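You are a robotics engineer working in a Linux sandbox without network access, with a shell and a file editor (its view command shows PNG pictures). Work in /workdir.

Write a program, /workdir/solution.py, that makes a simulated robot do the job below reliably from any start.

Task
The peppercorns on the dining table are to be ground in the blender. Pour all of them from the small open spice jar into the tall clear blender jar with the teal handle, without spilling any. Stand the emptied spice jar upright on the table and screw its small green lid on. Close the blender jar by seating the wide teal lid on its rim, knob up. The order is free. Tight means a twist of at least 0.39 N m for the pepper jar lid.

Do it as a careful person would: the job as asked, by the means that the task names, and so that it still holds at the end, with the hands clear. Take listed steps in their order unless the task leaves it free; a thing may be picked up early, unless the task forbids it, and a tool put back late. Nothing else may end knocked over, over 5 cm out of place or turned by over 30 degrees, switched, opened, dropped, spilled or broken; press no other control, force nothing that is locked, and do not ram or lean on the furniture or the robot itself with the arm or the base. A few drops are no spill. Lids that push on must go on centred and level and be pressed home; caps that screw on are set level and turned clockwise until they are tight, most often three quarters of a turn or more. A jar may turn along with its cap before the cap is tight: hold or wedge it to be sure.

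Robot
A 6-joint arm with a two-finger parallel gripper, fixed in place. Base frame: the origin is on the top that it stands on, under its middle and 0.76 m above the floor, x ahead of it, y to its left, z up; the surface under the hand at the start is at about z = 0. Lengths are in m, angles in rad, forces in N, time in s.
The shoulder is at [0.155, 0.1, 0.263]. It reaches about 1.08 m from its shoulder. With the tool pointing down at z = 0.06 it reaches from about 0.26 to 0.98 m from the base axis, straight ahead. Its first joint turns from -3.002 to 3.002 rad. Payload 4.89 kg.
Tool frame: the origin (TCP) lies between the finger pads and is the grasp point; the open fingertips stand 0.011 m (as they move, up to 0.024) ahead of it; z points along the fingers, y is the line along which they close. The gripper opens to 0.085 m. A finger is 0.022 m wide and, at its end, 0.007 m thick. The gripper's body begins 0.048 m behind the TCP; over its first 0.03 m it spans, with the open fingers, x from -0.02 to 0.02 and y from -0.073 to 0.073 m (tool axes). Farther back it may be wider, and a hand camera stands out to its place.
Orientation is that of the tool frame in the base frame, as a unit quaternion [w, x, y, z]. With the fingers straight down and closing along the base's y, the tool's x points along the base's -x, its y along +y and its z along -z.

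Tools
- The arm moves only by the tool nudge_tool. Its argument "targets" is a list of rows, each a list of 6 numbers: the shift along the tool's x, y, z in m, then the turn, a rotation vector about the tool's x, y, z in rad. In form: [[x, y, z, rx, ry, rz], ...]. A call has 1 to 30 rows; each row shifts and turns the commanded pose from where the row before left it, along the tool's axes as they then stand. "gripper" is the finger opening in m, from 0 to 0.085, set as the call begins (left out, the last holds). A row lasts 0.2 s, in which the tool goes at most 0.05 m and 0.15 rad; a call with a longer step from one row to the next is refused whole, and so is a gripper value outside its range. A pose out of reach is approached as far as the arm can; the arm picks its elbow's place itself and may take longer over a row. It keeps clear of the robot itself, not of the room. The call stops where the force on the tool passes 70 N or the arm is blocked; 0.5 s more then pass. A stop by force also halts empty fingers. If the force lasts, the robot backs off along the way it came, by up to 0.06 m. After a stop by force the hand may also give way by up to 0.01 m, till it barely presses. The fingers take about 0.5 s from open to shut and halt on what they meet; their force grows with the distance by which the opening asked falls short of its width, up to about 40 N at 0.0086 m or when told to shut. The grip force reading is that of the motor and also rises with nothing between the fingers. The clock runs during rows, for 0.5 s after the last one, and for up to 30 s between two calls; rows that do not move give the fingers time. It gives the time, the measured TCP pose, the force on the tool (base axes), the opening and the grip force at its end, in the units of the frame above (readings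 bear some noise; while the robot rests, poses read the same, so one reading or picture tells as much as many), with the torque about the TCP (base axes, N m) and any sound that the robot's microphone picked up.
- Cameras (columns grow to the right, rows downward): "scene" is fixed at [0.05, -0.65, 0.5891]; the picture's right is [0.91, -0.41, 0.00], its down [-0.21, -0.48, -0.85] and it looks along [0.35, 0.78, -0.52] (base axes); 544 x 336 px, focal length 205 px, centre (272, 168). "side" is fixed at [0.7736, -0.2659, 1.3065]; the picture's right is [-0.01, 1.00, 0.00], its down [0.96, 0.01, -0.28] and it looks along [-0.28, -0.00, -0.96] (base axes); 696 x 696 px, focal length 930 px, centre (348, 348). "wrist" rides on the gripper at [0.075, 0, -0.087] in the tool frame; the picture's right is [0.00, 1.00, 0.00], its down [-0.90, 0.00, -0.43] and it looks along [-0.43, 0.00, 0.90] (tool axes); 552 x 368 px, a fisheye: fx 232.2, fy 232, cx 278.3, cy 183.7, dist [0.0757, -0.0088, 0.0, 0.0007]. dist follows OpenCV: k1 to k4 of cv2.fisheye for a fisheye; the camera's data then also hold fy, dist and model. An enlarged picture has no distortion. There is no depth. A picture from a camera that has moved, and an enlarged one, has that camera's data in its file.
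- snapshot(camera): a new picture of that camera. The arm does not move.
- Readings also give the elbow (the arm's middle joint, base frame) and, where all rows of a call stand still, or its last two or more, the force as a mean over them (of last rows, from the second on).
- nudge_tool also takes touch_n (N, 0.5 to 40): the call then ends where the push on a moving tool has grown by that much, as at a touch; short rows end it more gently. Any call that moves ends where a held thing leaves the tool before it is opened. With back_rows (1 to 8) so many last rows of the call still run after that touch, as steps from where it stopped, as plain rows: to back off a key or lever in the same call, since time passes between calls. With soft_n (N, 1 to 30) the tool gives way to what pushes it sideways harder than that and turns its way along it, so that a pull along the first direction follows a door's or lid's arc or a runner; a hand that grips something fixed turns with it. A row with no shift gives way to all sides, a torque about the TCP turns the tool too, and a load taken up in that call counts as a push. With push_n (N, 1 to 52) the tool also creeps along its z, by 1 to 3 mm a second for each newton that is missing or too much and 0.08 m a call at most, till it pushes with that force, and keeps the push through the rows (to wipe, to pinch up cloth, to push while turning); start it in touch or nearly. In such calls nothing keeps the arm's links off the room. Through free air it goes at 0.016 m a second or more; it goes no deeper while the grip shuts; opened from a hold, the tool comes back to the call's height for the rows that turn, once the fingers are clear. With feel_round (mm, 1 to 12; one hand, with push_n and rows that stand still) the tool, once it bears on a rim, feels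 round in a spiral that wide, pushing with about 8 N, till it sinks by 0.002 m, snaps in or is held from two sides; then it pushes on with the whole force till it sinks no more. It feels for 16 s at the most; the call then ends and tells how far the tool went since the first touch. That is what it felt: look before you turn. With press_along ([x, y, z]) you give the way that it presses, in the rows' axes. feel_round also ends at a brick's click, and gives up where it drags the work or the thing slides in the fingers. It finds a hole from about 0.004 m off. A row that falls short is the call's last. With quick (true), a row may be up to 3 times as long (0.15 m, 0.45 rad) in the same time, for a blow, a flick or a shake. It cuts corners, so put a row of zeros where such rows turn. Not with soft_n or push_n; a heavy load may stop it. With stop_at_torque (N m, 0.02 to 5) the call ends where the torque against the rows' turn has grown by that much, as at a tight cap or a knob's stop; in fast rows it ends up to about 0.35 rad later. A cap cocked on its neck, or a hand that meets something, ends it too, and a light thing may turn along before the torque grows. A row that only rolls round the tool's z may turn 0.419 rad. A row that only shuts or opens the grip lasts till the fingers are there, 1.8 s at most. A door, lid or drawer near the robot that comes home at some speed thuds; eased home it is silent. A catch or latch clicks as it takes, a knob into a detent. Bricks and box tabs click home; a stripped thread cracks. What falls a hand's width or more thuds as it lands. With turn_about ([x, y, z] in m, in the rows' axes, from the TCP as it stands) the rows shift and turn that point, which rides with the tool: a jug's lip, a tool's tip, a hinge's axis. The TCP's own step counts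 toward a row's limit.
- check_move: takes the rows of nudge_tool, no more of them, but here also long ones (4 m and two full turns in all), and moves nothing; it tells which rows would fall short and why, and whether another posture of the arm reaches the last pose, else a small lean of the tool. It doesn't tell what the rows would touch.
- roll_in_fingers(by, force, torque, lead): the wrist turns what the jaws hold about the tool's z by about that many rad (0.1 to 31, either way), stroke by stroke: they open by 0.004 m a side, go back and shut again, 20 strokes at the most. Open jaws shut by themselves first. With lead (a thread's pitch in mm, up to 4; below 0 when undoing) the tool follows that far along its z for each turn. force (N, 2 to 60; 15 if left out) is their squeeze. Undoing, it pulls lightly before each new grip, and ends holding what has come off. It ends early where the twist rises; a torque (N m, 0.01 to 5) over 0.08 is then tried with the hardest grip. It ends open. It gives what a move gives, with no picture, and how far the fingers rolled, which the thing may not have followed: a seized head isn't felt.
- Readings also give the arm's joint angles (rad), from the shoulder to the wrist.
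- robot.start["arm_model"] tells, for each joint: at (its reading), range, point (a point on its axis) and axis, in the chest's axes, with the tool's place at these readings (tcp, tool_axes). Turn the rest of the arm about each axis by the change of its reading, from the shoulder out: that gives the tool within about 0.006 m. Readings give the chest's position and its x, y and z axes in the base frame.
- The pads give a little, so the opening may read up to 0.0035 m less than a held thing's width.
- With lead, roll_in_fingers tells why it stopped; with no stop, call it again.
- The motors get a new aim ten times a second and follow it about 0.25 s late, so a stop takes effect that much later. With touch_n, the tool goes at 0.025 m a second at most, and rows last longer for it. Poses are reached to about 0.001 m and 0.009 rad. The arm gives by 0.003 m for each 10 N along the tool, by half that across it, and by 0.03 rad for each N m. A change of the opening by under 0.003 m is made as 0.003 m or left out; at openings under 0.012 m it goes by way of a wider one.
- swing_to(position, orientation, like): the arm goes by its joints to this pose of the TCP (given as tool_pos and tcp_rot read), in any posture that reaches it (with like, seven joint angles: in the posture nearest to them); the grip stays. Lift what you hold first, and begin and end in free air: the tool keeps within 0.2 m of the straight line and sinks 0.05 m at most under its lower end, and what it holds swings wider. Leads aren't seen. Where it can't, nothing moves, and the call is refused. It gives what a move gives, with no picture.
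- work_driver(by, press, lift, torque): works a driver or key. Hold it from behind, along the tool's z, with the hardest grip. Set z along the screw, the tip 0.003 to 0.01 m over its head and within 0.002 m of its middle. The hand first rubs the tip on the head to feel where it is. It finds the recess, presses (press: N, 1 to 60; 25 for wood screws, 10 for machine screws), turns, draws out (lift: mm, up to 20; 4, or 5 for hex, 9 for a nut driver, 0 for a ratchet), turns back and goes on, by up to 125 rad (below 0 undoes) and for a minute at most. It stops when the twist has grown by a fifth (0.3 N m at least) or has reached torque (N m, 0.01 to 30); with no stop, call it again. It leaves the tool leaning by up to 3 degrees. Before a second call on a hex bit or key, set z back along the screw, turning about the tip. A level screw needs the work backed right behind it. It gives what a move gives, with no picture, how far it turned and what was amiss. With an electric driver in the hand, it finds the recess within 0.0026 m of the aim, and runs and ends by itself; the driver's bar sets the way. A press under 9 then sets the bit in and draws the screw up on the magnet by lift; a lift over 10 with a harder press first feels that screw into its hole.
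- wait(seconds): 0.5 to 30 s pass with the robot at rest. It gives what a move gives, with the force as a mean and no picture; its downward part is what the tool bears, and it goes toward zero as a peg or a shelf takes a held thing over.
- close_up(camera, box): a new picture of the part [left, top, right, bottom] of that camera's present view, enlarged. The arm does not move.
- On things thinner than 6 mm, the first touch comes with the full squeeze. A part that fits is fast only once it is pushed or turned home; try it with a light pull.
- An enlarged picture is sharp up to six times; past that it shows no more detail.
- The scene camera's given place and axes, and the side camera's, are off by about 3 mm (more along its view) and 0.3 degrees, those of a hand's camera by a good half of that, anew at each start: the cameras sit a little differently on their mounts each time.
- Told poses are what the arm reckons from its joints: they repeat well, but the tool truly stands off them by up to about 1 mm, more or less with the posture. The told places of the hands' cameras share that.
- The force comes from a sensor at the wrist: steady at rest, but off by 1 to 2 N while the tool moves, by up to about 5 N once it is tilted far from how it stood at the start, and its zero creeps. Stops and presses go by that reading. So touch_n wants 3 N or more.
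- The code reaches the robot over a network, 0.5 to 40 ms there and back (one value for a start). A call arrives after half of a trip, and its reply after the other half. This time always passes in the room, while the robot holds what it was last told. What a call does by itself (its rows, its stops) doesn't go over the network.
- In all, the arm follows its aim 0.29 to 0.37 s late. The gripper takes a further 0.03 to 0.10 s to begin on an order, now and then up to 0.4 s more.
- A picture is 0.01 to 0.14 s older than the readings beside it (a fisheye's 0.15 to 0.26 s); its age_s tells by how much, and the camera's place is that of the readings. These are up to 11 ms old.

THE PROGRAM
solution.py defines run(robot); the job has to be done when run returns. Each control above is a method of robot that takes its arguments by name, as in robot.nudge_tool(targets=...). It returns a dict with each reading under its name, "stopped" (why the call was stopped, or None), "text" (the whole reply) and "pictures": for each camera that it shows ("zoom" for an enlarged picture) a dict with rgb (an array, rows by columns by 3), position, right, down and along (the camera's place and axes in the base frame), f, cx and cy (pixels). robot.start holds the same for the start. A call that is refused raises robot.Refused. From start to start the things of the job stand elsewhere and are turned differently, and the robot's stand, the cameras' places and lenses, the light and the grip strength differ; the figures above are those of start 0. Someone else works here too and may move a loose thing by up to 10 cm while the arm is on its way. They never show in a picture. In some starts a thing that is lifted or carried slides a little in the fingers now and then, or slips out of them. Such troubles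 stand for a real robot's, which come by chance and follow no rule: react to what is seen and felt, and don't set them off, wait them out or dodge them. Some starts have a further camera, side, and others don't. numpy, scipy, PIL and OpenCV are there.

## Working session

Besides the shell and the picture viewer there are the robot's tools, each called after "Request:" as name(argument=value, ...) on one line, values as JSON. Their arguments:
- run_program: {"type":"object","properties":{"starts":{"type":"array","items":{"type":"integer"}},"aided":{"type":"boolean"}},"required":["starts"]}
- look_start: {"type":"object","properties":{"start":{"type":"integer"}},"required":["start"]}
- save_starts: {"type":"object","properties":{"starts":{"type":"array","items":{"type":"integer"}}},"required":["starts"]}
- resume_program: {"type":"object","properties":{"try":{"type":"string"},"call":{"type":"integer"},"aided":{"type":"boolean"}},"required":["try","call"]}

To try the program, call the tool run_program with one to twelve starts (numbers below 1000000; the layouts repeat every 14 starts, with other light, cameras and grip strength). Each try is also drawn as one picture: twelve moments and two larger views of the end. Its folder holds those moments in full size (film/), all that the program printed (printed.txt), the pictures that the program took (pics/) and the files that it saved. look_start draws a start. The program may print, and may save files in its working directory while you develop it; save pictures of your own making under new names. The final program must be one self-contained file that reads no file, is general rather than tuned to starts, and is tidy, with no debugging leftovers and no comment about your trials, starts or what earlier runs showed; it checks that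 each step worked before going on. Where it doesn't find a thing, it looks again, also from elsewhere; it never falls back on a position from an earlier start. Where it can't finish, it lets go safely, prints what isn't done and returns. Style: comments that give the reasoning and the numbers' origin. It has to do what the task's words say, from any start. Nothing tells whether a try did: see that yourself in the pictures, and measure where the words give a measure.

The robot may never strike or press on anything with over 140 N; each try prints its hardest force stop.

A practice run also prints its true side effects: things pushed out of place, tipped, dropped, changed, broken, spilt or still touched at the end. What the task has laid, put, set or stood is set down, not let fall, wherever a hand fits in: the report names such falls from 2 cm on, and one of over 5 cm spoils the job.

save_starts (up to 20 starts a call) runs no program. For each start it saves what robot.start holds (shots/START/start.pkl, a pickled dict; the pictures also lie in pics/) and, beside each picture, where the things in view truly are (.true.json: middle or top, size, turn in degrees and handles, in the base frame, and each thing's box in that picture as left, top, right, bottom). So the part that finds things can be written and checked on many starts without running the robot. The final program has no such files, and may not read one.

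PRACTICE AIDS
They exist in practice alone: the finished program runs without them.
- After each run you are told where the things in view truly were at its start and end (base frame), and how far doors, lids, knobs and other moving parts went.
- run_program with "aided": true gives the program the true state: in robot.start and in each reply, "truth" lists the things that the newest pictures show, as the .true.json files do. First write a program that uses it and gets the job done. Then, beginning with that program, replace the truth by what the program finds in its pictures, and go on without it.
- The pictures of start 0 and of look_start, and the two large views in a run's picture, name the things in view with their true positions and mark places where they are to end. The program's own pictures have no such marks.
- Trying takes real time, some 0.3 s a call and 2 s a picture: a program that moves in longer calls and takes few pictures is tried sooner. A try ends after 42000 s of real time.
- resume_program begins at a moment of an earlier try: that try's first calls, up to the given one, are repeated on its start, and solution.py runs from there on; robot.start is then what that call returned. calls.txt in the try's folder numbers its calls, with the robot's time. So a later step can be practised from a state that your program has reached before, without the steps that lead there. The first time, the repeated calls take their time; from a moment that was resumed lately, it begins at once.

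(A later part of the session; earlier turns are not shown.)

```bash
cd /workdir && cat src/b_vision.py src/e_table.py
```

```text
# ---------------------------------------------------------------- pictures

class Picture:
    """A picture with its camera: a pinhole, or OpenCV's fisheye for the wrist's full view."""

    def __init__(self, data):
        self.rgb = np.asarray(data["rgb"], np.float32)
        self.position = np.asarray(data["position"], float)
        self.axes = np.array([data["right"], data["down"], data["along"]], float)
        self.focal = np.array([data["f"], data.get("fy", data["f"])], float)
        self.middle = np.array([data["cx"], data["cy"]], float)
        self.dist = np.asarray(data["dist"], float) if data.get("model") == "fisheye" else None
        self.size = np.array(self.rgb.shape[1::-1])

    def project(self, points):
        """Pixel coordinates, measured from the picture's corner."""
        d = (points - self.position) @ self.axes.T
        if self.dist is None:
            return self.middle + self.focal * d[..., :2] / np.maximum(d[..., 2:], 1e-3)
        off = np.maximum(np.linalg.norm(d[..., :2], axis=-1, keepdims=True), 1e-9)
        angle = np.arctan2(off, d[..., 2:])
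        bent = angle * (1 + sum(k * angle ** (2 * i + 2) for i, k in enumerate(self.dist)))
        return self.middle + self.focal * bent * d[..., :2] / off

    def shows(self, pixels, margin=1):
        return np.all((pixels >= margin) & (pixels <= self.size - margin), -1)

    @staticmethod
    def sample(image, pixels):
        return ndimage.map_coordinates(image, [pixels[..., 1] - 0.5, pixels[..., 0] - 0.5], order=1, mode="nearest")

    def tint(self, colour):
        """How green, teal or brown each pixel is: 0 on grey, and 0.15 or more on the colour.

        Ratios of the channels leave out the shading; the 30 added keeps the black fingers grey.
        """
        r, g, b = cv2.split(cv2.GaussianBlur(self.rgb, (0, 0), 0.7))
        if colour == "green":
            return (g - np.maximum(b, (r + b) / 2)) / (g + (r + b) / 2 + 30) * 1.5
        if colour == "teal":
            return np.minimum((g - r) / (g + r + 30), 1.5 * (b - r) / (b + r + 30))
        return (r - g) / (r + g + 30)


def circle(radius, z, count=90):
    angle = np.arange(count) * 2 * np.pi / count
    return np.column_stack([radius * np.cos(angle), radius * np.sin(angle), np.full(count, z)])


CELL = 0.003  # about one pixel of a camera that shows the whole table


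def table_grid(z=0.0):
    """A grid over the part of the table that the arm can work on."""
    x, y = np.meshgrid(np.arange(-0.1, 0.9, CELL), np.arange(-0.8, 0.5, CELL), indexing="ij")
    return np.stack([x, y, np.full_like(x, z)], -1)


def plan_view(picture, image, z=0.0):
    """An image of the picture's size, laid out on the grid at height z; NaN where it shows nothing."""
    pixels = picture.project(table_grid(z))
    return np.where(picture.shows(pixels), picture.sample(image, pixels), np.nan).astype(np.float32)


def round_about(plan, radius):
    """For each point of the grid, the values at 24 points on a circle round it."""
    return np.array([np.roll(plan, -np.rint(step / CELL).astype(int), (0, 1)) for step in circle(radius, 0, 24)[:, :2]])


def likeness(picture, shape):
    """For each point of the grid: the part of the shape's outline, stood there, where its colour ends."""
    tint = np.maximum(picture.tint(shape.colour), -0.05)  # grey against wood is not to count
    score = 0.0
    for radius, z in shape.outline:
        plan = plan_view(picture, tint, z)
        outside = round_about(plan, radius + 0.007)
        if shape.hollow:  # the ring is thinner than a pixel, so it shows only a third of its colour
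            step = (round_about(plan, radius) - np.maximum(outside, round_about(plan, radius - 0.01))) / 0.08
        else:
            step = (round_about(plan, radius - 0.005) - outside) / 0.2
        score = np.fmax(score, np.minimum(step, 1))
    return score.mean(0)


def likely_places(pictures, shape):
    """The places on the table where the pictures, taken together, look like the shape; the best first."""
    score = sum(ndimage.maximum_filter(likeness(picture, shape) ** 2, 3) for picture in pictures)
    score = ndimage.gaussian_filter(score, 1)
    peaks = (score == ndimage.maximum_filter(score, 21)) & (score > 0.1)
    return table_grid()[peaks][np.argsort(-score[peaks])]


Fit = namedtuple("Fit", "point R share")


def edges_near(picture, tint, pixels, normals, span):
    """How far outside each pixel, within `span`, the colour ends; and whether it does."""
    offsets = np.arange(-span - 3, span + 3.1, 0.5)
    values = picture.sample(tint, pixels[:, None] + offsets[:, None] * normals[:, None])
    fall = -ndimage.gaussian_filter1d(values, 2, axis=1, order=1, mode="nearest")
    steepest = 6 + np.argmax(fall[:, 6:-6] * (1 - 0.7 * (offsets[6:-6] / span) ** 2), axis=1)
    window = steepest[:, None] + np.arange(-6, 7)
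    weight = np.maximum(np.take_along_axis(fall, window, 1), 0)
    distance = (weight ** 2 * offsets[window]).sum(1) / np.maximum((weight ** 2).sum(1), 1e-12)
    return distance, (weight.sum(1) > 0.08) & picture.shows(pixels, 3)


def fit_outline(picture, shape, point, R=np.eye(3), shifts=np.eye(3), tilts=()):
    """Fits the outline of a round thing's coloured part to the edges in a picture.

    `point` is the middle of the thing's foot, known to about 15 mm, and R its axes. The fit may move it
    along `shifts` and turn it round `tilts`. Its share is the part of the outline that lies on an edge.
    Fingers and handles add false edges, so it is tried from several sides, each with a short reach.
    """
    tint = picture.tint(shape.colour)
    rings = np.vstack([circle(r, z) for r, z in shape.outline])
    pivot = rings.mean(0)
    model, shifts = rings - pivot, np.array(shifts)
    scale = picture.focal[0] / np.linalg.norm(point + R @ pivot - picture.position)  # pixels a metre
    likely_step = np.array([0.003] * len(shifts) + [0.03] * len(tilts))

    def refined(centre, R):
        for reach in (0.007, 0.005, 0.003, 0, 0):
            points = centre + model @ R.T
            hull = cv2.convexHull(picture.project(points).astype(np.float32), returnPoints=False)[:, 0]
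            points = points[hull]
            pixels = picture.project(points)
            along = picture.project(points + 1e-3 * np.cross(UP, model[hull]) @ R.T) - pixels
            normals = along[:, ::-1] * [1, -1] / np.maximum(np.linalg.norm(along, axis=1, keepdims=True), 1e-9)
            normals *= np.sign(np.sum(normals * (pixels - pixels.mean(0)), axis=1, keepdims=True))
            span = max(reach * scale, 4)
            error, seen = edges_near(picture, tint, pixels, normals, span)
            motions = [*shifts, *(np.cross(axis, points - centre) for axis in tilts)]
            J = np.column_stack([np.sum((picture.project(points + 1e-4 * m) - pixels) * normals, 1) / 1e-4 for m in motions])
            change = np.zeros(len(motions))
            for width in np.geomspace(span, span / 5, 5):  # least squares that heeds outliers less and less
                weighted = J.T * seen / (1 + ((error - J @ change) / width) ** 2) ** 2
                change = np.linalg.solve(weighted @ J + np.diag((width / likely_step) ** 2), weighted @ error)
            centre = centre + change[:len(shifts)] @ shifts
            if len(tilts):
                R = turn(change[len(shifts):] @ np.array(tilts)) @ R
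        share = np.mean(seen & (np.abs(error - J @ change) < max(1.2, 0.0007 * scale)))
        return Fit(centre - R @ pivot, R, float(share))

    starts = np.vstack([np.zeros(3), circle(0.009, 0, 8) @ picture.axes @ shifts.T @ shifts])
    return max((refined(point + R @ pivot + start, R) for start in starts), key=lambda fit: fit.share)


def handle_azimuth(pictures, foot):
    """Which way the blender's handle stands out: where its bow is teal and the air beside it is not."""
    azimuths = np.arange(120) * np.pi / 60
    score = 0.0
    out = np.array([heading(a) for a in azimuths])[:, None]
    bow = foot + HANDLE_BOW[:, :1] * out + HANDLE_BOW[:, 1:] * UP
    for picture in pictures:
        tint = np.clip(picture.tint("teal"), 0, 0.3)
        pixels = picture.project(bow)
        along = np.gradient(pixels, axis=1)
        across = along[..., ::-1] * [1, -1] / np.maximum(np.linalg.norm(along, axis=-1, keepdims=True), 1e-9)
        across *= 0.02 * picture.focal[0] / np.linalg.norm(bow - picture.position, axis=-1, keepdims=True)
        on, left, right = (picture.sample(tint, pixels + k * across) for k in (0, 1, -1))
        score += np.mean((2 * on - left - right) * picture.shows(pixels), 1)
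    return azimuths[np.argmax(score)] if score.max() > 0.25 else None  # a bow in plain view gives 0.3 to 0.6


def brightness(picture, points):
    """On a log scale, where a difference is a contrast whatever the light."""
    return np.log(picture.sample(picture.rgb[..., 1], picture.project(points)) + 10)


def shows_peppercorns(picture, foot):
    """Whether the jar's floor, seen from above, has a spot that is paler than all round it at 3 mm."""
    x, y = np.meshgrid(*[np.arange(-0.04, 0.04, 0.0005)] * 2)
    floor = ndimage.gaussian_filter(brightness(picture, foot + np.stack([x, y, np.full_like(x, 0.007)], -1)), 2)
    around = np.max([np.roll(floor, np.rint(step).astype(int), (0, 1)) for step in circle(6, 0, 8)[:, :2]], 0)
    return (floor - around)[np.hypot(x, y) < 0.03].max() > 0.2  # a corn gives 0.4, shadows and glints 0.05


def shows_underside(picture, foot):
    """Whether the green lid lies open side up: its far edge is then a bright rim over a dark inner wall."""
    ring = circle(1, 0)
    far = ring[ring @ (foot - picture.position) > 0.4 * apart(foot, picture.position)]
    rim, wall = (np.median(brightness(picture, foot + CAP.height * UP + r * far)) for r in (0.0293, 0.0263))
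    return rim - wall > 0.5  # the underside gives over 1, the flat top under 0.2


# ---------------------------------------------------------------- what stands where

FITS = 0.45  # the share of a half hidden outline; edges that fit by chance give up to 0.4


def outline_points(shape, foot, R=np.eye(3)):
    return foot + np.vstack([circle(r, z, 16) for r, z in shape.outline]) @ R.T


class Table:
    """Where the things were last seen. Its methods look with the cameras and never move the arm."""

    def __init__(self, arm):
        self.arm = arm
        self.cameras = [name for name in ("wrist", "scene", "side") if name in arm.cameras]  # most exact first
        self.places = {}  # the middle of each standing thing's foot
        self.handle = None  # its azimuth, once seen
        self.height_error = 0.0  # how high the wrist camera, from close by, last saw the table
        self.clutter = np.zeros((0, 4))
        self.wood = np.zeros(table_grid().shape[:2], bool)

    def snapshots(self):
        return [self.arm.snapshot(camera) for camera in self.cameras]

    def measure(self, shape, guess, camera="wrist"):
        """The foot of the thing if it stands upright within 15 mm of the guess, else None.

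        The outline's size gives its distance, and so a height that tells it from a look-alike.
        """
        picture = self.arm.close_up(camera, outline_points(shape, guess), 0.018)
        if picture is None:
            return None
        foot, _, share = fit_outline(picture, shape, guess)
        sight = foot - picture.position
        distance = np.linalg.norm(sight)
        if share < FITS or abs(foot[2] - guess[2]) > 0.009 + 0.02 * distance:  # the camera's mount, and 2% of size
            return None
        face = picture.sample(picture.tint("green"), picture.project(foot + circle(0.012, CAP.height)))
        if shape == CAP and np.median(face) < 0.05:  # the jar's ring has the same outline
            return None
        if distance > 0.3:  # from afar, the height that it stands at gives the distance better than its size does
            return at_height(foot + sight * (guess[2] - foot[2]) / sight[2], guess[2])
        if guess[2] == 0:
            self.height_error = foot[2]
        return foot - self.height_error * UP

    def confirm(self, shape, guess):
        """Whether some camera shows the thing near the guess; if so, its place is noted."""
        for camera in self.cameras:
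            foot = self.measure(shape, guess, camera)
            if foot is not None:
                # A fixed camera is off by up to 12 mm, so it only tells of greater changes.
                if camera == "wrist" or shape not in self.places or apart(foot, self.places[shape]) > 0.012:
                    self.places[shape] = foot
                return True
        return False

    def is_on_vessel(self, lid):
        return lid in self.places and self.places[lid][2] > 0

    def locate(self, shape, pictures=None):
        """Whether the thing is in sight: at its last place, anywhere on the table, or on its vessel if a lid."""
        if shape in self.places and self.confirm(shape, self.places[shape]):
            return True
        if any(seat.vessel == shape and self.is_on_vessel(lid) for lid, seat in SEATS.items()):
            return True  # hidden under its lid
        pictures = pictures or self.snapshots()
        others = [foot for other, foot in self.places.items() if other != shape]
        guesses = [guess for guess in likely_places(pictures, shape) if all(apart(guess, foot) > 0.04 for foot in others)][:4]
        if shape in SEATS and SEATS[shape].vessel in self.places:
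            vessel, depth, _ = SEATS[shape]
            guesses.append(at_height(self.places[vessel], vessel.height - depth / 2))
        found = any(self.confirm(shape, guess) for guess in guesses)
        if found and shape == BLENDER:
            self.handle = handle_azimuth(pictures, self.places[shape])
        return found

    def survey(self, shapes):
        """Locates the things and maps the rest of the table. Returns those that are not in sight."""
        pictures = self.snapshots()
        missing = [shape for shape in shapes if not self.locate(shape, pictures)]
        if self.handle is None and BLENDER in self.places:
            self.handle = handle_azimuth(pictures, self.places[BLENDER])

        # What one camera cannot see behind a tall thing or for glare, another shows as wood.
        grid = table_grid()
        wood = np.any([plan_view(picture, picture.tint("brown")) > 0.08 for picture in pictures], 0)
        for shape, foot in self.places.items():
            wood |= np.linalg.norm(grid[..., :2] - foot[:2], axis=-1) < shape.radius + 0.015
        islands = ndimage.binary_opening(ndimage.binary_fill_holes(wood | self.wood) & ~wood, iterations=3)
        self.wood = (wood | self.wood) & ~islands
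        teal = np.any([plan_view(picture, picture.tint("teal")) > 0.15 for picture in pictures], 0)
        outlines = cv2.findContours(islands.astype(np.uint8), cv2.RETR_EXTERNAL, cv2.CHAIN_APPROX_NONE)[0]
        clutter = []
        for outline in outlines:
            cells = outline[::4, 0, 1], outline[::4, 0, 0]
            top = 0.09 if teal[cells].mean() > 0.3 else 0.028  # a teal mug; or a plate or a spoon
            clutter += [(x, y, 0.004, top) for x, y, _ in grid[cells]]
        self.clutter = np.array(clutter).reshape(-1, 4)
        return missing

    def columns(self, but=()):
        """Everything on the table, as upright columns (x, y, radius, top)."""
        columns = [POST]
        for shape, foot in self.places.items():
            if shape not in but:
                columns.append((*foot[:2], shape.radius, foot[2] + shape.height))
            if shape == BLENDER and self.handle is None:
                columns.append((*foot[:2], 0.122, 0.18))
            elif shape == BLENDER:
                columns += [(*(foot + out * heading(self.handle))[:2], 0.014, 0.18) for out in (0.085, 0.108)]
        return np.vstack([columns, self.clutter])

    def free_spots(self, shape, near):
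        """Bare places for a thing, close to `near` and with room for the hand round them; the best first."""
        grid = table_grid()
        room = ndimage.distance_transform_edt(self.wood) * CELL
        for other, foot in self.places.items():
            berth = 0.15 if other == BLENDER else other.radius  # its handle, and the camera's swing at its height
            room = np.minimum(room, np.linalg.norm(grid[..., :2] - foot[:2], axis=-1) - berth)
        room -= shape.radius
        score = np.minimum(room, 0.045) - 0.6 * np.linalg.norm(grid[..., :2] - near[:2], axis=-1)
        score[room < 0.008] = -np.inf
        spots = []
        while len(spots) < 4 and np.isfinite(score.max()):
            spots.append(grid[np.unravel_index(np.argmax(score), score.shape)])
            score[np.linalg.norm(grid - spots[-1], axis=-1) < 0.035] = -np.inf
        return spots
```

```bash
cd /workdir && cat dev/debug.py dev/lg.sh; ls runs | tail -20; ls runs/014_start17 | head -30; wc -l runs/014_start*/log.txt
```

```text
# ======== dev layer
import time, pickle, traceback, os
np.set_printoptions(precision=4, suppress=True, linewidth=220)
_log = []
def note(*a):
    with open('log.txt', 'a') as f: print('NOTE', *[np.round(x, 4) if isinstance(x, (np.ndarray, float)) else x for x in a], file=f)
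def _w(*a):
    with open('log.txt', 'a') as f: print(*a, file=f)
class _Robot:
    def __init__(s, robot):
        s._r = robot; s.start = robot.start; s.Refused = robot.Refused; s.n = 0; s.last = robot.start
    def __getattr__(s, name):
        fn = getattr(s._r, name)
        def call(**kw):
            s.n += 1
            r = fn(**kw)
            k = {a: b for a, b in kw.items() if a != 'targets'}
            if 'targets' in kw: k['n'] = len(kw['targets'])
            if name in ('snapshot', 'close_up'):
                _w(s.n, name, k)
                s.pic = list(r['pictures'].values())[-1] if name == 'close_up' else r['pictures'][kw['camera']]
                if r.get('truth'): _w('   TRUTH', [(t['name'], t.get('centre', t.get('top')), t.get('tilt')) for t in r['truth'] if 'pepper' in t['name'] or 'blender' in t['name']])
            else:
                _w(s.n, 't=%.1f' % r['clock'], name, k, 'p', r['tool_pos'], 'F', r['wrist_force'], 'T', r['ft_torque'], 'w', r['gripper_width'], 'q', np.round(r['joint angles'], 2), r.get('stopped') or '',
                   *[l for l in r['text'].split('\n') if 'reach' in l or 'sound' in l or 'heard' in l or 'short' in l], *[f'{a}={r[a]}' for a in r if a not in _KNOWN])
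            s.last = r
            return r
        return call
_KNOWN = {'clock', 'tool_pos', 'tcp_rot', 'wrist_force', 'ft_torque', 'gripper_width', 'grasp_force', 'joint angles', 'mean force', 'stopped', 'text', 'pictures', 'elbow', 'chest position', 'chest axes', 'truth'}
_fit = fit_outline
def fit_outline(picture, shape, point, *a, **k):
    f = _fit(picture, shape, point, *a, **k)
    _w('   FIT', shape.name, 'guess', point, '->', f.point, 'tilt %.1f' % np.degrees(np.arccos(min(1, f.R[2, 2]))), 'share %.2f' % f.share)
    im = picture.rgb.astype(np.uint8)[:, :, ::-1].copy()
    for r, z in shape.outline:
        for u, v in picture.project(f.point + circle(r, z, 40) @ f.R.T): cv2.circle(im, (int(u), int(v)), 1, (0, 0, 255), -1)
    cv2.imwrite('f%03d.jpg' % _rob.n, im)
    pickle.dump((_rob.pic, tuple(shape), point, a, k), open('f%03d.pkl' % _rob.n, 'wb'))
    return f
_pep = shows_peppercorns
def shows_peppercorns(picture, foot):
    r = _pep(picture, foot); _w('NOTE pepper', r); pickle.dump((_rob.pic, foot), open('pep%03d.pkl' % _rob.n, 'wb')); return r
_und = shows_underside
def shows_underside(picture, foot):
    r = _und(picture, foot); _w('NOTE underside', r); pickle.dump((_rob.pic, foot), open('und%03d.pkl' % _rob.n, 'wb')); return r
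_start_on = Hand.start_on
def _so(self, options, purpose, but=(), opening=None):
    c = _start_on(self, options, purpose, but, opening)
    _w('NOTE chose', purpose, c, 'gap', max((self.gaps(o.path, but, opening) for o in options if o.choice is c or (purpose[:3] == 'put' and o.choice == c)), key=min) if c is not None else ''); return c
Hand.start_on = _so
_init = Trouble.__init__
def _ti(self, *a): _w('NOTE TROUBLE', *a); Exception.__init__(self, *a)
Trouble.__init__ = _ti
_run = run
def run(robot):
    global _rob
    _rob = _Robot(robot); t = time.time()
    try: _run(_rob)
    except Exception:
        _w(traceback.format_exc()); print(traceback.format_exc()[-600:])
    _w('NOTE end calls', _rob.n, 'real', int(time.time() - t))
#!/bin/sh
# lg.sh run from to : compact log between call numbers
awk -v a=$2 -v b=$3 '/^[0-9]+ /{n=$1} n>=a && n<=b' /workdir/runs/$1/log.txt | grep -vE "close_up|snapshot| wait " | sed -E "s/nudge_tool //; s/ q \[[^]]*\]//; s/joints allow.*//; s/; the commanded.*//; s/the force on the tool changed.*/TOUCH/; s/np.float64//g; s/([0-9]\.[0-9]{4})[0-9]+/\1/g; s/ +/ /g" | cut -c1-210
007_start7
007_start8
007_start9
008_start2
009_start14
009_start15
009_start17
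009_start18
009_start24
009_start26
010_start24
011_start24
012_start17
013_start17
014_start14
014_start15
014_start17
014_start18
014_start24
014_start26
calls.txt
f004.jpg
f004.pkl
f005.jpg
f005.pkl
f006.jpg
f006.pkl
f007.jpg
f007.pkl
f011.jpg
f011.pkl
f014.jpg
f014.pkl
f017.jpg
f017.pkl
f021.jpg
f021.pkl
f024.jpg
f024.pkl
f025.jpg
f025.pkl
f026.jpg
f026.pkl
f030.jpg
f030.pkl
f031.jpg
f031.pkl
f038.jpg
f038.pkl
f045.jpg
   236 runs/014_start14/log.txt
   165 runs/014_start15/log.txt
   427 runs/014_start17/log.txt
   403 runs/014_start18/log.txt
   171 runs/014_start24/log.txt
   271 runs/014_start26/log.txt
  1673 total
```

```bash
cd /workdir && dev/lg.sh 014_start17 60 150
```

```text
 FIT green lid guess [ 0.5184 -0.4721 0. ] -> [ 0.5184 -0.4725 -0.0003] tilt 0.0 share 1.00
61 t=78.7 {'gripper': 0.0, 'n': 3} p [0.5187, -0.4718, 0.0194] F [0.0, -0.4, -0.1] T [0.05, 0.0, 0.0] w 0.0616 
62 t=79.8 {'n': 2} p [0.5189, -0.4717, 0.0486] F [0.0, -0.3, -1.0] T [0.09, 0.02, 0.0] w 0.0616 
 FIT green lid guess [ 0.5188 -0.4717 0.0291] -> [ 0.5207 -0.4715 0.0281] tilt 0.9 share 0.95
65 t=84.0 {'n': 11} p [0.3951, -0.3662, 0.1394] F [-0.4, -0.2, 0.0] T [0.07, -0.04, 0.01] w 0.0616 
NOTE chose put on the green lid 4.9741 gap [0.1147 0.101 ]
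 FIT spice jar guess [ 0.4164 -0.4326 0. ] -> [ 0.4188 -0.4303 -0.0011] tilt 0.0 share 1.00
 FIT green lid guess [ 0.3972 -0.3662 0.1191] -> [ 0.397 -0.3659 0.1181] tilt 0.3 share 0.99
69 t=86.8 {'n': 3} p [0.4167, -0.4302, 0.137] F [0.0, 0.1, -0.3] T [-0.01, 0.03, 0.01] w 0.0616 
70 t=90.8 {'touch_n': 4, 'n': 20} p [0.4174, -0.4305, 0.1091] F [-0.4, 0.1, 0.3] T [0.04, -0.01, 0.03] w 0.0616 stopped in row 17: TOUCH
71 t=92.3 {'push_n': 18, 'n': 4} p [0.4177, -0.4317, 0.1086] F [-2.3, 1.5, 16.2] T [0.14, 0.07, 0.04] w 0.0616 
72 t=99.0 {'push_n': 18, 'stop_at_torque': 0.15, 'turn_about': [-1.1252e-05, -0.0017, 0.0200], 'n': 30} p [0.4218, -0.4303, 0.107] F [-0.1, 4.5, 19.4] T [0.08, -0.01, 0.04] w 0.0616 
73 t=100.9 {'gripper': 0.085, 'n': 3} p [0.4219, -0.4303, 0.1071] F [0.2, -0.2, -0.1] T [0.05, 0.05, 0.01] w 0.085 
74 t=102.4 {'n': 4} p [0.4206, -0.4293, 0.1594] F [-0.2, 0.0, -0.9] T [0.03, 0.0, -0.01] w 0.085 
75 t=103.7 {'gripper': 0.085, 'n': 3} p [0.421, -0.4296, 0.1594] F [-0.2, -0.3, -0.9] T [0.07, -0.01, 0.0] w 0.085 
76 t=104.8 {'n': 1} p [0.4186, -0.4311, 0.1653] F [-0.3, 0.0, -0.8] T [0.01, -0.02, -0.01] w 0.085 
NOTE chose tighten the green lid ((2.0943), 3.0) gap [0.1189 0.0579]
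 FIT closed spice jar guess [ 0.4188 -0.4303 0. ] -> [ 0.4205 -0.4307 -0.0006] tilt 0.0 share 1.00
79 t=107.8 {'touch_n': 6, 'n': 6} p [0.4204, -0.4306, 0.1398] F [-0.1, -0.4, -0.1] T [0.08, 0.03, 0.01] w 0.085 
 FIT closed spice jar guess [ 0.4205 -0.4307 0. ] -> [ 0.4204 -0.4308 -0.0005] tilt 0.0 share 1.00
82 t=111.4 {'touch_n': 6, 'n': 9} p [0.4206, -0.4303, 0.0954] F [-0.1, 0.2, 0.1] T [-0.01, 0.01, 0.01] w 0.085 
 FIT closed spice jar guess [ 0.4204 -0.4308 0. ] -> [ 0.4204 -0.4306 -0.0003] tilt 0.0 share 1.00
85 t=117.5 {'touch_n': 4, 'n': 26} p [0.4208, -0.4298, 0.0575] F [-0.6, -0.1, -0.2] T [0.03, -0.06, 0.01] w 0.085 stopped in row 22: TOUCH
86 t=119.7 {'push_n': 52, 'n': 8} p [0.4223, -0.4317, 0.0548] F [-2.4, 8.5, 51.8] T [0.05, -0.41, 0.04] w 0.0877 
87 t=120.6 {'n': 1} p [0.4224, -0.4319, 0.0548] F [-3.1, 9.6, 54.4] T [0.02, -0.4, 0.04] w 0.0877 
88 t=128.5 {'stop_at_torque': 0.47, 'n': 30} p [0.4225, -0.4356, 0.0534] F [-2.3, -2.2, 47.6] T [0.08, 0.2, 0.45] w 0.0881 
89 t=129.8 {'n': 7} p [0.4208, -0.4313, 0.0959] F [0.5, -0.2, -0.7] T [0.07, 0.1, -0.01] w 0.085 stopped in row 5: the held thing left the tool
NOTE TROUBLE the arm stopped: stopped in row 5: the held thing left the tool
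90 t=131.1 {'gripper': 0.085, 'n': 3} p [0.4208, -0.4313, 0.0959] F [0.4, -0.4, -0.5] T [0.08, 0.09, -0.02] w 0.085 
91 t=132.2 {'n': 2} p [0.4208, -0.4311, 0.1258] F [0.1, -0.2, -0.7] T [0.03, 0.05, -0.01] w 0.085 
92 t=138.9 {'n': 30} p [0.3811, -0.23, 0.4802] F [0.5, -0.9, -0.6] T [0.15, 0.1, 0.01] w 0.085 
93 t=139.8 {'n': 1} p [0.3798, -0.2209, 0.4803] F [0.1, -0.5, -0.7] T [0.11, 0.03, 0.01] w 0.085 
 FIT teal lid guess [ 0.1994 -0.3088 0. ] -> [ 0.2024 -0.3108 -0.0031] tilt 0.0 share 0.91
 FIT closed spice jar guess [ 0.4204 -0.4306 0. ] -> [ 0.4209 -0.435 -0.0018] tilt 0.0 share 0.99
 FIT blender jar guess [ 0.4019 -0.1035 0. ] -> [ 0.3998 -0.1025 -0.0016] tilt 0.0 share 0.54
101 t=142.6 {'gripper': 0.085, 'n': 3} p [0.3799, -0.2209, 0.4802] F [0.4, -0.3, -0.9] T [0.06, 0.07, 0.01] w 0.085 
102 t=145.5 {'n': 9} p [0.421, -0.433, 0.1646] F [0.0, -0.4, -0.6] T [0.07, 0.03, 0.01] w 0.085 
NOTE chose tighten the green lid ((2.0943), 3.0) gap [0.1198 0.05 ]
 FIT closed spice jar guess [ 0.4206 -0.4341 0. ] -> [ 0.4216 -0.4348 -0.0022] tilt 0.0 share 1.00
105 t=148.3 {'touch_n': 6, 'n': 5} p [0.4213, -0.4353, 0.1401] F [0.0, 0.0, -0.5] T [0.0, 0.02, 0.02] w 0.085 
 FIT closed spice jar guess [ 0.4216 -0.4348 0. ] -> [ 0.4214 -0.4349 -0.002 ] tilt 0.0 share 1.00
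108 t=152.4 {'touch_n': 6, 'n': 10} p [0.4215, -0.4355, 0.0951] F [-0.4, -0.2, 0.5] T [0.05, -0.03, 0.0] w 0.085 
 FIT closed spice jar guess [ 0.4214 -0.4349 0. ] -> [ 0.4215 -0.4351 -0.0018] tilt 0.0 share 1.00
111 t=158.7 {'touch_n': 4, 'n': 26} p [0.4218, -0.4351, 0.0568] F [-0.1, -0.2, -0.2] T [0.06, 0.01, 0.02] w 0.085 stopped in row 23: TOUCH
112 t=161.0 {'push_n': 52, 'n': 8} p [0.4237, -0.4367, 0.0537] F [-4.3, 10.4, 52.5] T [0.0, -0.56, 0.11] w 0.0877 
113 t=161.9 {'n': 1} p [0.4238, -0.437, 0.0537] F [-5.1, 11.3, 55.1] T [-0.02, -0.6, 0.12] w 0.0877 
114 t=170.1 {'stop_at_torque': 0.47, 'n': 30} p [0.4231, -0.4413, 0.0534] F [-3.1, -3.4, 51.5] T [0.07, 0.21, 0.42] w 0.0877 
115 t=171.5 {'n': 7} p [0.4214, -0.4363, 0.0947] F [0.3, 0.0, -0.5] T [0.03, 0.07, -0.02] w 0.085 stopped in row 5: the held thing left the tool
NOTE TROUBLE the arm stopped: stopped in row 5: the held thing left the tool
116 t=172.8 {'gripper': 0.085, 'n': 3} p [0.4214, -0.4362, 0.0945] F [-0.1, 0.0, -0.7] T [0.03, 0.02, -0.01] w 0.085 
117 t=173.9 {'n': 2} p [0.4213, -0.4363, 0.1246] F [0.1, -0.6, -1.2] T [0.11, 0.03, 0.01] w 0.085 
118 t=180.6 {'n': 30} p [0.3817, -0.2292, 0.4799] F [0.3, -0.7, -0.7] T [0.13, 0.05, 0.01] w 0.085 
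119 t=181.5 {'n': 1} p [0.38, -0.2197, 0.4794] F [-0.1, -0.8, -0.3] T [0.14, -0.01, -0.02] w 0.085 
 FIT teal lid guess [ 0.2031 -0.31 0. ] -> [ 0.2026 -0.3108 -0.0028] tilt 0.0 share 0.90
 FIT closed spice jar guess [ 0.4215 -0.4351 0. ] -> [ 0.4236 -0.4423 -0.0018] tilt 0.0 share 1.00
 FIT blender jar guess [ 0.3996 -0.1027 0. ] -> [ 0.3999 -0.1029 -0.0009] tilt 0.0 share 0.53
127 t=184.3 {'gripper': 0.085, 'n': 3} p [0.3801, -0.2196, 0.4796] F [-0.4, -0.7, -0.3] T [0.12, -0.05, -0.02] w 0.085 
128 t=187.0 {'n': 9} p [0.4224, -0.4398, 0.164] F [0.4, 0.0, -0.3] T [0.02, 0.06, 0.0] w 0.085 
NOTE chose tighten the green lid ((2.0943), 3.0) gap [0.1213 0.0543]
 FIT closed spice jar guess [ 0.4233 -0.4415 0. ] -> [ 0.424 -0.4421 -0.002 ] tilt 0.0 share 1.00
131 t=189.8 {'touch_n': 6, 'n': 5} p [0.424, -0.4424, 0.1398] F [0.4, 0.1, -0.1] T [0.03, 0.09, 0.0] w 0.085 
 FIT closed spice jar guess [ 0.424 -0.4421 0. ] -> [ 0.424 -0.4421 -0.0021] tilt 0.0 share 1.00
134 t=193.4 {'touch_n': 6, 'n': 9} p [0.4241, -0.4422, 0.095] F [0.2, -0.1, 0.1] T [0.05, 0.07, 0.01] w 0.085 
 FIT closed spice jar guess [ 0.424 -0.4421 0. ] -> [ 0.4243 -0.4423 -0.0016] tilt 0.0 share 1.00
137 t=199.7 {'touch_n': 4, 'n': 26} p [0.4249, -0.4428, 0.0566] F [0.3, -0.3, 0.1] T [0.09, 0.04, 0.01] w 0.085 stopped in row 23: TOUCH
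138 t=201.9 {'push_n': 52, 'n': 8} p [0.4263, -0.4441, 0.0539] F [-2.8, 10.1, 52.8] T [0.08, -0.45, 0.06] w 0.0877 
139 t=202.8 {'n': 1} p [0.4265, -0.4443, 0.0538] F [-3.3, 11.2, 57.6] T [0.11, -0.47, 0.08] w 0.0877 
140 t=205.0 {'stop_at_torque': 0.47, 'n': 30} p [0.4278, -0.4464, 0.0543] F [-0.9, 1.2, 4.4] T [0.03, 0.07, -0.03] w 0.0874 stopped in row 4: the torque grew by the amount asked
141 t=206.0 {'n': 7} p [0.4276, -0.4461, 0.0927] F [-0.1, -0.3, -0.8] T [0.1, 0.01, 0.0] w 0.085 stopped in row 3: the held thing left the tool
NOTE TROUBLE the arm stopped: stopped in row 3: the held thing left the tool
142 t=207.3 {'gripper': 0.085, 'n': 3} p [0.4276, -0.4462, 0.0929] F [-0.4, 0.0, -1.2] T [0.05, -0.03, 0.01] w 0.085 
143 t=208.4 {'n': 2} p [0.4278, -0.446, 0.1224] F [0.3, 0.1, -1.2] T [0.03, 0.05, -0.01] w 0.085 
144 t=211.1 {'n': 10} p [0.3795, -0.2196, 0.48] F [0.6, -0.6, -0.7] T [0.09, 0.11, -0.01] w 0.085 
 FIT teal lid guess [ 0.2032 -0.3101 0. ] -> [ 0.2026 -0.3105 -0.0029] tilt 0.0 share 0.90
 FIT closed spice jar guess [ 0.4243 -0.4423 0. ] -> [ 0.4254 -0.4446 -0.0019] tilt 0.0 share 0.99
```

```bash
cd /workdir && dev/lg.sh 014_start15 55 110
```

```text
55 t=70.5 {'touch_n': 6, 'n': 8} p [0.4804, -0.5101, 0.0639] F [-1.1, 0.5, 0.0] T [-0.08, -0.17, 0.0] w 0.0792 
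 FIT green lid guess [ 0.4805 -0.51 0. ] -> [ 0.4806 -0.5101 0.0033] tilt 0.0 share 1.00
58 t=74.0 {'touch_n': 6, 'n': 9} p [0.4804, -0.5099, 0.0202] F [-1.0, -0.7, -0.3] T [0.09, -0.15, 0.0] w 0.0792 
 FIT green lid guess [ 0.4806 -0.5101 0. ] -> [ 0.4808 -0.5103 0.0037] tilt 0.0 share 1.00
61 t=76.6 {'gripper': 0.0, 'n': 3} p [0.4803, -0.5098, 0.0204] F [-1.1, 0.2, -0.5] T [-0.03, -0.17, -0.01] w 0.0621 
62 t=77.6 {'n': 2} p [0.48, -0.5095, 0.05] F [-1.3, 0.3, -1.6] T [-0.05, -0.2, -0.03] w 0.0621 
 FIT green lid guess [ 0.4799 -0.5095 0.0304] -> [ 0.4796 -0.5093 0.0324] tilt 1.4 share 0.99
65 t=81.6 {'n': 11} p [0.4051, -0.361, 0.1392] F [-0.8, 0.1, -0.9] T [-0.02, -0.12, 0.0] w 0.0621 
NOTE chose put on the green lid 4.7123 gap [0.0866 0.0681]
 FIT spice jar guess [ 0.4048 -0.4314 0. ] -> [ 0.4042 -0.4326 0.0031] tilt 0.0 share 1.00
 FIT green lid guess [ 0.4049 -0.361 0.1184] -> [ 0.405 -0.361 0.1217] tilt 0.6 share 0.99
69 t=84.1 {'n': 3} p [0.4048, -0.4334, 0.1392] F [-1.5, 0.8, -0.6] T [-0.15, -0.2, 0.0] w 0.0621 
70 t=88.1 {'touch_n': 4, 'n': 20} p [0.4052, -0.4321, 0.1101] F [-0.7, 0.1, 0.3] T [0.02, -0.09, 0.01] w 0.0621 stopped in row 17: TOUCH
71 t=89.5 {'push_n': 18, 'n': 4} p [0.4053, -0.4345, 0.1093] F [-0.3, -1.1, 18.3] T [-0.01, 0.03, 0.01] w 0.0621 
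72 t=98.5 {'push_n': 18, 'stop_at_torque': 0.15, 'turn_about': [-0.0002, 0.0002, 0.0209], 'n': 30} p [0.4052, -0.4342, 0.1077] F [-0.1, 2.8, 18.5] T [-0.15, 0.05, 0.05] w 0.0621 
73 t=100.3 {'gripper': 0.085, 'n': 3} p [0.4052, -0.4341, 0.1077] F [-0.9, 0.9, -0.8] T [-0.14, -0.13, 0.0] w 0.0851 
74 t=101.7 {'n': 4} p [0.4042, -0.4325, 0.1597] F [-0.5, 0.1, -1.2] T [-0.03, -0.08, -0.02] w 0.0851 
75 t=102.9 {'gripper': 0.085, 'n': 3} p [0.4043, -0.4327, 0.1599] F [-0.4, -0.3, -1.3] T [0.04, -0.08, -0.02] w 0.0851 
76 t=104.3 {'n': 3} p [0.4045, -0.4325, 0.1654] F [-1.4, 0.0, -1.5] T [-0.02, -0.2, -0.03] w 0.0851 
NOTE chose tighten the green lid ((2.0943), 3.0) gap [0.0868 0.0214]
 FIT closed spice jar guess [ 0.4042 -0.4326 0. ] -> [ 0.4058 -0.4336 0.0034] tilt 0.0 share 1.00
79 t=107.3 {'touch_n': 6, 'n': 6} p [0.4064, -0.4337, 0.1397] F [-1.3, 1.0, -0.4] T [-0.16, -0.21, 0.01] w 0.0851 
 FIT closed spice jar guess [ 0.4058 -0.4336 0. ] -> [ 0.4057 -0.4335 0.0033] tilt 0.0 share 1.00
82 t=110.8 {'touch_n': 6, 'n': 9} p [0.4048, -0.4335, 0.0948] F [-0.3, 0.2, -0.5] T [-0.04, -0.03, 0.01] w 0.0851 
 FIT closed spice jar guess [ 0.4057 -0.4335 0. ] -> [ 0.4058 -0.4334 0.0036] tilt 0.0 share 0.99
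85 t=117.0 {'touch_n': 4, 'n': 26} p [0.4054, -0.4345, 0.0561] F [0.0, 0.1, -0.5] T [-0.02, -0.02, -0.01] w 0.0851 stopped in row 23: TOUCH
86 t=119.2 {'push_n': 52, 'n': 8} p [0.406, -0.436, 0.054] F [-6.9, 9.2, 51.9] T [-0.12, -0.37, 0.03] w 0.088 
87 t=120.0 {'n': 1} p [0.4061, -0.4362, 0.054] F [-4.7, 9.7, 54.0] T [-0.14, -0.31, 0.03] w 0.088 
88 t=124.2 {'stop_at_torque': 0.47, 'n': 30} p [0.4062, -0.4378, 0.0542] F [-0.8, 1.0, 7.7] T [0.03, 0.02, 0.02] w 0.0864 stopped in row 17: the torque grew by the amount asked
89 t=126.2 {'n': 7} p [0.4054, -0.437, 0.1634] F [-0.5, 0.0, -0.2] T [-0.02, -0.07, -0.01] w 0.0851 
 FIT closed spice jar guess [ 0.4058 -0.4334 0. ] -> [ 0.4068 -0.4374 0.0025] tilt 0.0 share 1.00
92 t=129.4 {'gripper': 0.06, 'n': 3} p [0.4054, -0.4371, 0.1631] F [-0.8, 0.4, -0.5] T [-0.06, -0.11, -0.02] w 0.06 
93 t=131.1 {'n': 4} p [0.2812, -0.3541, 0.1218] F [-0.2, 0.6, -1.3] T [-0.08, -0.05, 0.0] w 0.06 
NOTE chose take the teal lid ((0.2617), (1.5707)) gap [0.0703 0.0598]
 FIT teal lid guess [ 0.2806 -0.3543 0. ] -> [ 0.2801 -0.3583 0.0025] tilt 0.0 share 0.99
96 t=134.4 {'touch_n': 6, 'n': 8} p [0.2798, -0.3592, 0.0867] F [-1.5, 0.5, -0.9] T [-0.07, -0.21, 0.01] w 0.06 
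 FIT teal lid guess [ 0.2801 -0.3583 0. ] -> [ 0.2801 -0.3583 0.0028] tilt 0.0 share 0.90
99 t=138.1 {'touch_n': 6, 'n': 10} p [0.2793, -0.3578, 0.0412] F [-0.2, 0.0, -0.2] T [-0.02, -0.05, 0.01] w 0.06 
 FIT teal lid guess [ 0.2801 -0.3583 0. ] -> [ 0.2799 -0.3581 0.0027] tilt 0.0 share 0.86
102 t=141.0 {'gripper': 0.0, 'n': 3} p [0.2794, -0.3577, 0.0415] F [-0.8, 0.8, -0.9] T [-0.14, -0.11, 0.0] w 0.0355 
103 t=142.0 {'n': 2} p [0.2795, -0.3578, 0.0721] F [-0.6, 0.4, -2.1] T [-0.07, -0.09, -0.02] w 0.0355 
 FIT teal lid guess [ 0.2793 -0.3576 0.0301] -> [ 0.2803 -0.3583 0.0327] tilt 0.5 share 0.86
106 t=145.5 {'n': 8} p [0.4096, -0.2692, 0.2529] F [-1.5, 0.5, -1.7] T [-0.08, -0.22, -0.03] w 0.0355 
NOTE chose put on the teal lid 0.5235 gap [0.1056 0.02 ]
 FIT blender jar guess [ 0.3852 -0.0415 0. ] -> [ 0.3835 -0.0489 0.0016] tilt 0.0 share 0.59
 FIT teal lid guess [ 0.4106 -0.2697 0.2102] -> [ 0.4102 -0.2699 0.2126] tilt 0.1 share 0.80
110 t=148.9 {'n': 8} p [0.3812, -0.0473, 0.2516] F [-1.0, 0.2, -0.9] T [-0.02, -0.15, -0.02] w 0.0355 
```

```bash
cd /workdir && grep -E "push_n': 52|stop_at_torque': 0.47|'n': 1} p.*w 0.08[6-9]" runs/014_start{14,18,24,26}/log.txt | sed -E "s/nudge_tool //; s/ q \[[^]]*\]//; s/runs.014_//; s/.log.txt//" | cut -c1-200; ls runs/014_start17 | grep -v "^f[0-9]"; cat runs/014_start17/printed.txt | tail -30
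```

```text
start14:112 t=142.6 {'push_n': 52, 'n': 8} p [0.403, -0.3739, 0.0546] F [-3.7, 9.3, 51.9] T [0.0, -0.3, 0.04] w 0.088  joints allow a turn about the tool's z of=[2.967, -2.967]
start14:113 t=143.4 {'n': 1} p [0.4031, -0.374, 0.0545] F [-3.0, 9.0, 56.6] T [0.04, -0.33, 0.06] w 0.088  joints allow a turn about the tool's z of=[2.967, -2.967]
start14:114 t=151.4 {'stop_at_torque': 0.47, 'n': 30} p [0.4034, -0.3781, 0.0529] F [-0.7, 0.3, 49.2] T [0.01, 0.08, 0.39] w 0.088  joints allow a turn about the tool's z of=[0.0, -5.934]
start14:138 t=182.5 {'push_n': 52, 'n': 8} p [0.4072, -0.383, 0.0531] F [-2.9, 9.2, 51.2] T [-0.09, -0.25, 0.04] w 0.088  joints allow a turn about the tool's z of=[2.967, -2.967]
start14:139 t=183.3 {'n': 1} p [0.4073, -0.3833, 0.053] F [-3.7, 10.3, 58.0] T [-0.03, -0.39, 0.05] w 0.088  joints allow a turn about the tool's z of=[2.967, -2.967]
start14:140 t=185.4 {'stop_at_torque': 0.47, 'n': 30} p [0.4085, -0.3852, 0.0541] F [-0.9, 1.3, 7.2] T [-0.05, -0.07, 0.0] w 0.0863 stopped in row 5: the torque grew by the amount asked; the commanded
start18:91 t=126.0 {'push_n': 52, 'n': 8} p [0.4338, -0.3699, 0.0542] F [-6.2, 9.4, 53.8] T [-0.03, -0.11, 0.0] w 0.0881  joints allow a turn about the tool's z of=[3.316, -2.793]
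start18:92 t=126.9 {'n': 1} p [0.4339, -0.3701, 0.0542] F [-4.1, 8.4, 55.2] T [0.0, -0.06, 0.01] w 0.0881  joints allow a turn about the tool's z of=[3.316, -2.793]
start18:93 t=131.7 {'stop_at_torque': 0.47, 'n': 30} p [0.4326, -0.3705, 0.0535] F [0.9, 0.5, 4.3] T [0.04, 0.13, -0.05] w 0.0872 stopped in row 20: the torque grew by the amount asked; the commanded 
start18:116 t=160.0 {'push_n': 52, 'n': 8} p [0.4368, -0.3709, 0.0529] F [-5.9, 8.7, 53.1] T [-0.04, -0.16, 0.01] w 0.0881  joints allow a turn about the tool's z of=[3.316, -2.793]
start18:117 t=160.9 {'n': 1} p [0.4369, -0.371, 0.0529] F [-3.7, 8.2, 55.2] T [-0.05, -0.07, 0.01] w 0.0881  joints allow a turn about the tool's z of=[3.316, -2.793]
start18:118 t=162.4 {'stop_at_torque': 0.47, 'n': 30} p [0.4382, -0.3731, 0.0535] F [-0.3, 0.7, 6.1] T [0.05, 0.07, -0.02] w 0.0872 stopped in row 3: the torque grew by the amount asked; the commanded
start18:141 t=189.6 {'push_n': 52, 'n': 8} p [0.4402, -0.373, 0.053] F [-6.3, 8.8, 53.7] T [-0.15, -0.14, 0.02] w 0.0881  joints allow a turn about the tool's z of=[3.142, -2.793]
start18:142 t=190.5 {'n': 1} p [0.4403, -0.3733, 0.0529] F [-6.9, 10.3, 58.8] T [-0.17, -0.15, 0.01] w 0.0883  joints allow a turn about the tool's z of=[3.142, -2.793]
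start18:143 t=191.8 {'stop_at_torque': 0.47, 'n': 30} p [0.4419, -0.3753, 0.0538] F [0.5, 1.3, 6.1] T [0.0, 0.06, -0.06] w 0.0872 stopped in row 3: the torque grew by the amount asked; the commanded p
start18:166 t=218.9 {'push_n': 52, 'n': 8} p [0.4427, -0.3748, 0.0531] F [-5.5, 9.1, 52.4] T [-0.23, -0.01, -0.03] w 0.0883  joints allow a turn about the tool's z of=[3.316, -2.793]
start18:167 t=219.8 {'n': 1} p [0.4428, -0.375, 0.0531] F [-5.8, 7.0, 57.6] T [-0.15, 0.0, -0.02] w 0.0883  joints allow a turn about the tool's z of=[3.316, -2.793]
start18:168 t=221.1 {'stop_at_torque': 0.47, 'n': 30} p [0.4448, -0.3767, 0.0538] F [1.0, 0.4, 5.8] T [0.07, 0.04, -0.08] w 0.0876 stopped in row 3: the torque grew by the amount asked; the commanded 
start18:191 t=248.7 {'push_n': 52, 'n': 8} p [0.4462, -0.3773, 0.0529] F [-5.1, 8.4, 53.1] T [-0.07, 0.12, -0.05] w 0.0876  joints allow a turn about the tool's z of=[3.316, -2.793]
start18:192 t=249.6 {'n': 1} p [0.4464, -0.3776, 0.0528] F [-5.2, 8.8, 56.2] T [-0.1, 0.11, -0.04] w 0.0881  joints allow a turn about the tool's z of=[3.316, -2.793]
start18:193 t=251.0 {'stop_at_torque': 0.47, 'n': 30} p [0.4479, -0.3805, 0.0536] F [0.3, 0.8, 5.5] T [0.03, 0.1, -0.04] w 0.0872 stopped in row 3: the torque grew by the amount asked; the commanded p
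start18:216 t=278.3 {'push_n': 52, 'n': 8} p [0.4485, -0.38, 0.053] F [-6.2, 8.2, 52.6] T [-0.11, -0.14, 0.0] w 0.0883  joints allow a turn about the tool's z of=[3.142, -2.793]
start18:217 t=279.2 {'n': 1} p [0.4487, -0.3802, 0.053] F [-7.2, 9.3, 55.1] T [-0.12, -0.18, 0.01] w 0.0883  joints allow a turn about the tool's z of=[3.142, -2.793]
start18:218 t=280.5 {'stop_at_torque': 0.47, 'n': 30} p [0.4501, -0.3818, 0.0536] F [0.2, 0.2, 5.0] T [0.06, 0.05, -0.04] w 0.0872 stopped in row 3: the torque grew by the amount asked; the commanded 
start18:241 t=307.7 {'push_n': 52, 'n': 8} p [0.4511, -0.3826, 0.0532] F [-6.9, 9.1, 51.6] T [-0.01, -0.23, 0.05] w 0.0876  joints allow a turn about the tool's z of=[3.142, -2.793]
start18:242 t=308.6 {'n': 1} p [0.4514, -0.3829, 0.0531] F [-7.9, 10.6, 57.0] T [0.0, -0.24, 0.08] w 0.0881  joints allow a turn about the tool's z of=[3.142, -2.793]
start18:243 t=312.9 {'stop_at_torque': 0.47, 'n': 30} p [0.4519, -0.3857, 0.0536] F [0.6, 0.5, 4.8] T [0.07, 0.17, -0.06] w 0.0872 stopped in row 13: the torque grew by the amount asked; the commanded
start18:266 t=340.1 {'push_n': 52, 'n': 8} p [0.4556, -0.3851, 0.0531] F [-5.2, 8.1, 51.8] T [-0.15, 0.01, -0.02] w 0.0881  joints allow a turn about the tool's z of=[3.142, -2.793]
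start18:267 t=341.1 {'n': 1} p [0.4557, -0.3853, 0.0531] F [-5.8, 9.2, 54.8] T [-0.17, 0.0, -0.01] w 0.0883  joints allow a turn about the tool's z of=[3.142, -2.793]
start18:268 t=342.2 {'stop_at_torque': 0.47, 'n': 30} p [0.4576, -0.3873, 0.0537] F [0.5, 1.0, 5.3] T [0.03, 0.06, -0.06] w 0.0872 stopped in row 3: the torque grew by the amount asked; the commanded 
start24:91 t=127.4 {'push_n': 52, 'n': 8} p [0.4043, -0.3748, 0.054] F [-4.8, 10.8, 53.5] T [-0.2, -0.01, 0.0] w 0.0885  joints allow a turn about the tool's z of=[2.967, -2.967]
start24:92 t=128.3 {'n': 1} p [0.4045, -0.3749, 0.054] F [-6.1, 8.4, 54.9] T [-0.11, -0.09, 0.01] w 0.0885  joints allow a turn about the tool's z of=[2.967, -2.967]
start24:93 t=133.2 {'stop_at_torque': 0.47, 'n': 30} p [0.405, -0.3758, 0.0533] F [-0.7, 0.1, 4.9] T [0.07, -0.04, -0.05] w 0.0875 stopped in row 21: the torque grew by the amount asked; the commanded
start26:86 t=114.1 {'push_n': 52, 'n': 8} p [0.3739, -0.3466, 0.054] F [-4.0, 7.0, 52.3] T [-0.18, -0.04, -0.01] w 0.0881  joints allow a turn about the tool's z of=[3.142, -2.967]
start26:87 t=114.8 {'n': 1} p [0.374, -0.3468, 0.054] F [-4.1, 8.0, 55.3] T [-0.22, -0.04, 0.0] w 0.0881  joints allow a turn about the tool's z of=[3.142, -2.967]
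start26:88 t=119.4 {'stop_at_torque': 0.47, 'n': 30} p [0.3744, -0.3481, 0.054] F [0.7, -1.1, 8.6] T [0.34, 0.17, 0.0] w 0.086 stopped in row 19: the torque grew by the amount asked; the commanded pos
calls.txt
film
film.png
log.txt
pep046.pkl
pics
printed.txt
solution.py
und050.pkl
Mishap: the arm stopped: stopped in row 5: the held thing left the tool; the commanded pose is now the measured one.
Mishap: the arm stopped: stopped in row 5: the held thing left the tool; the commanded pose is now the measured one.
Mishap: the arm stopped: stopped in row 3: the held thing left the tool; the commanded pose is now the measured one.
Mishap: the arm stopped: stopped in row 3: the held thing left the tool; the commanded pose is now the measured one.
Mishap: the arm stopped: stopped in row 4: the held thing left the tool; the commanded pose is now the measured one.
Mishap: the arm stopped: stopped in row 5: the held thing left the tool; the commanded pose is now the measured one.
Mishap: the arm stopped: stopped in row 5: the held thing left the tool; the commanded pose is now the measured one.
Mishap: the arm stopped: stopped in row 5: the held thing left the tool; the commanded pose is now the measured one.
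Not done: screwing the spice jar shut.
```

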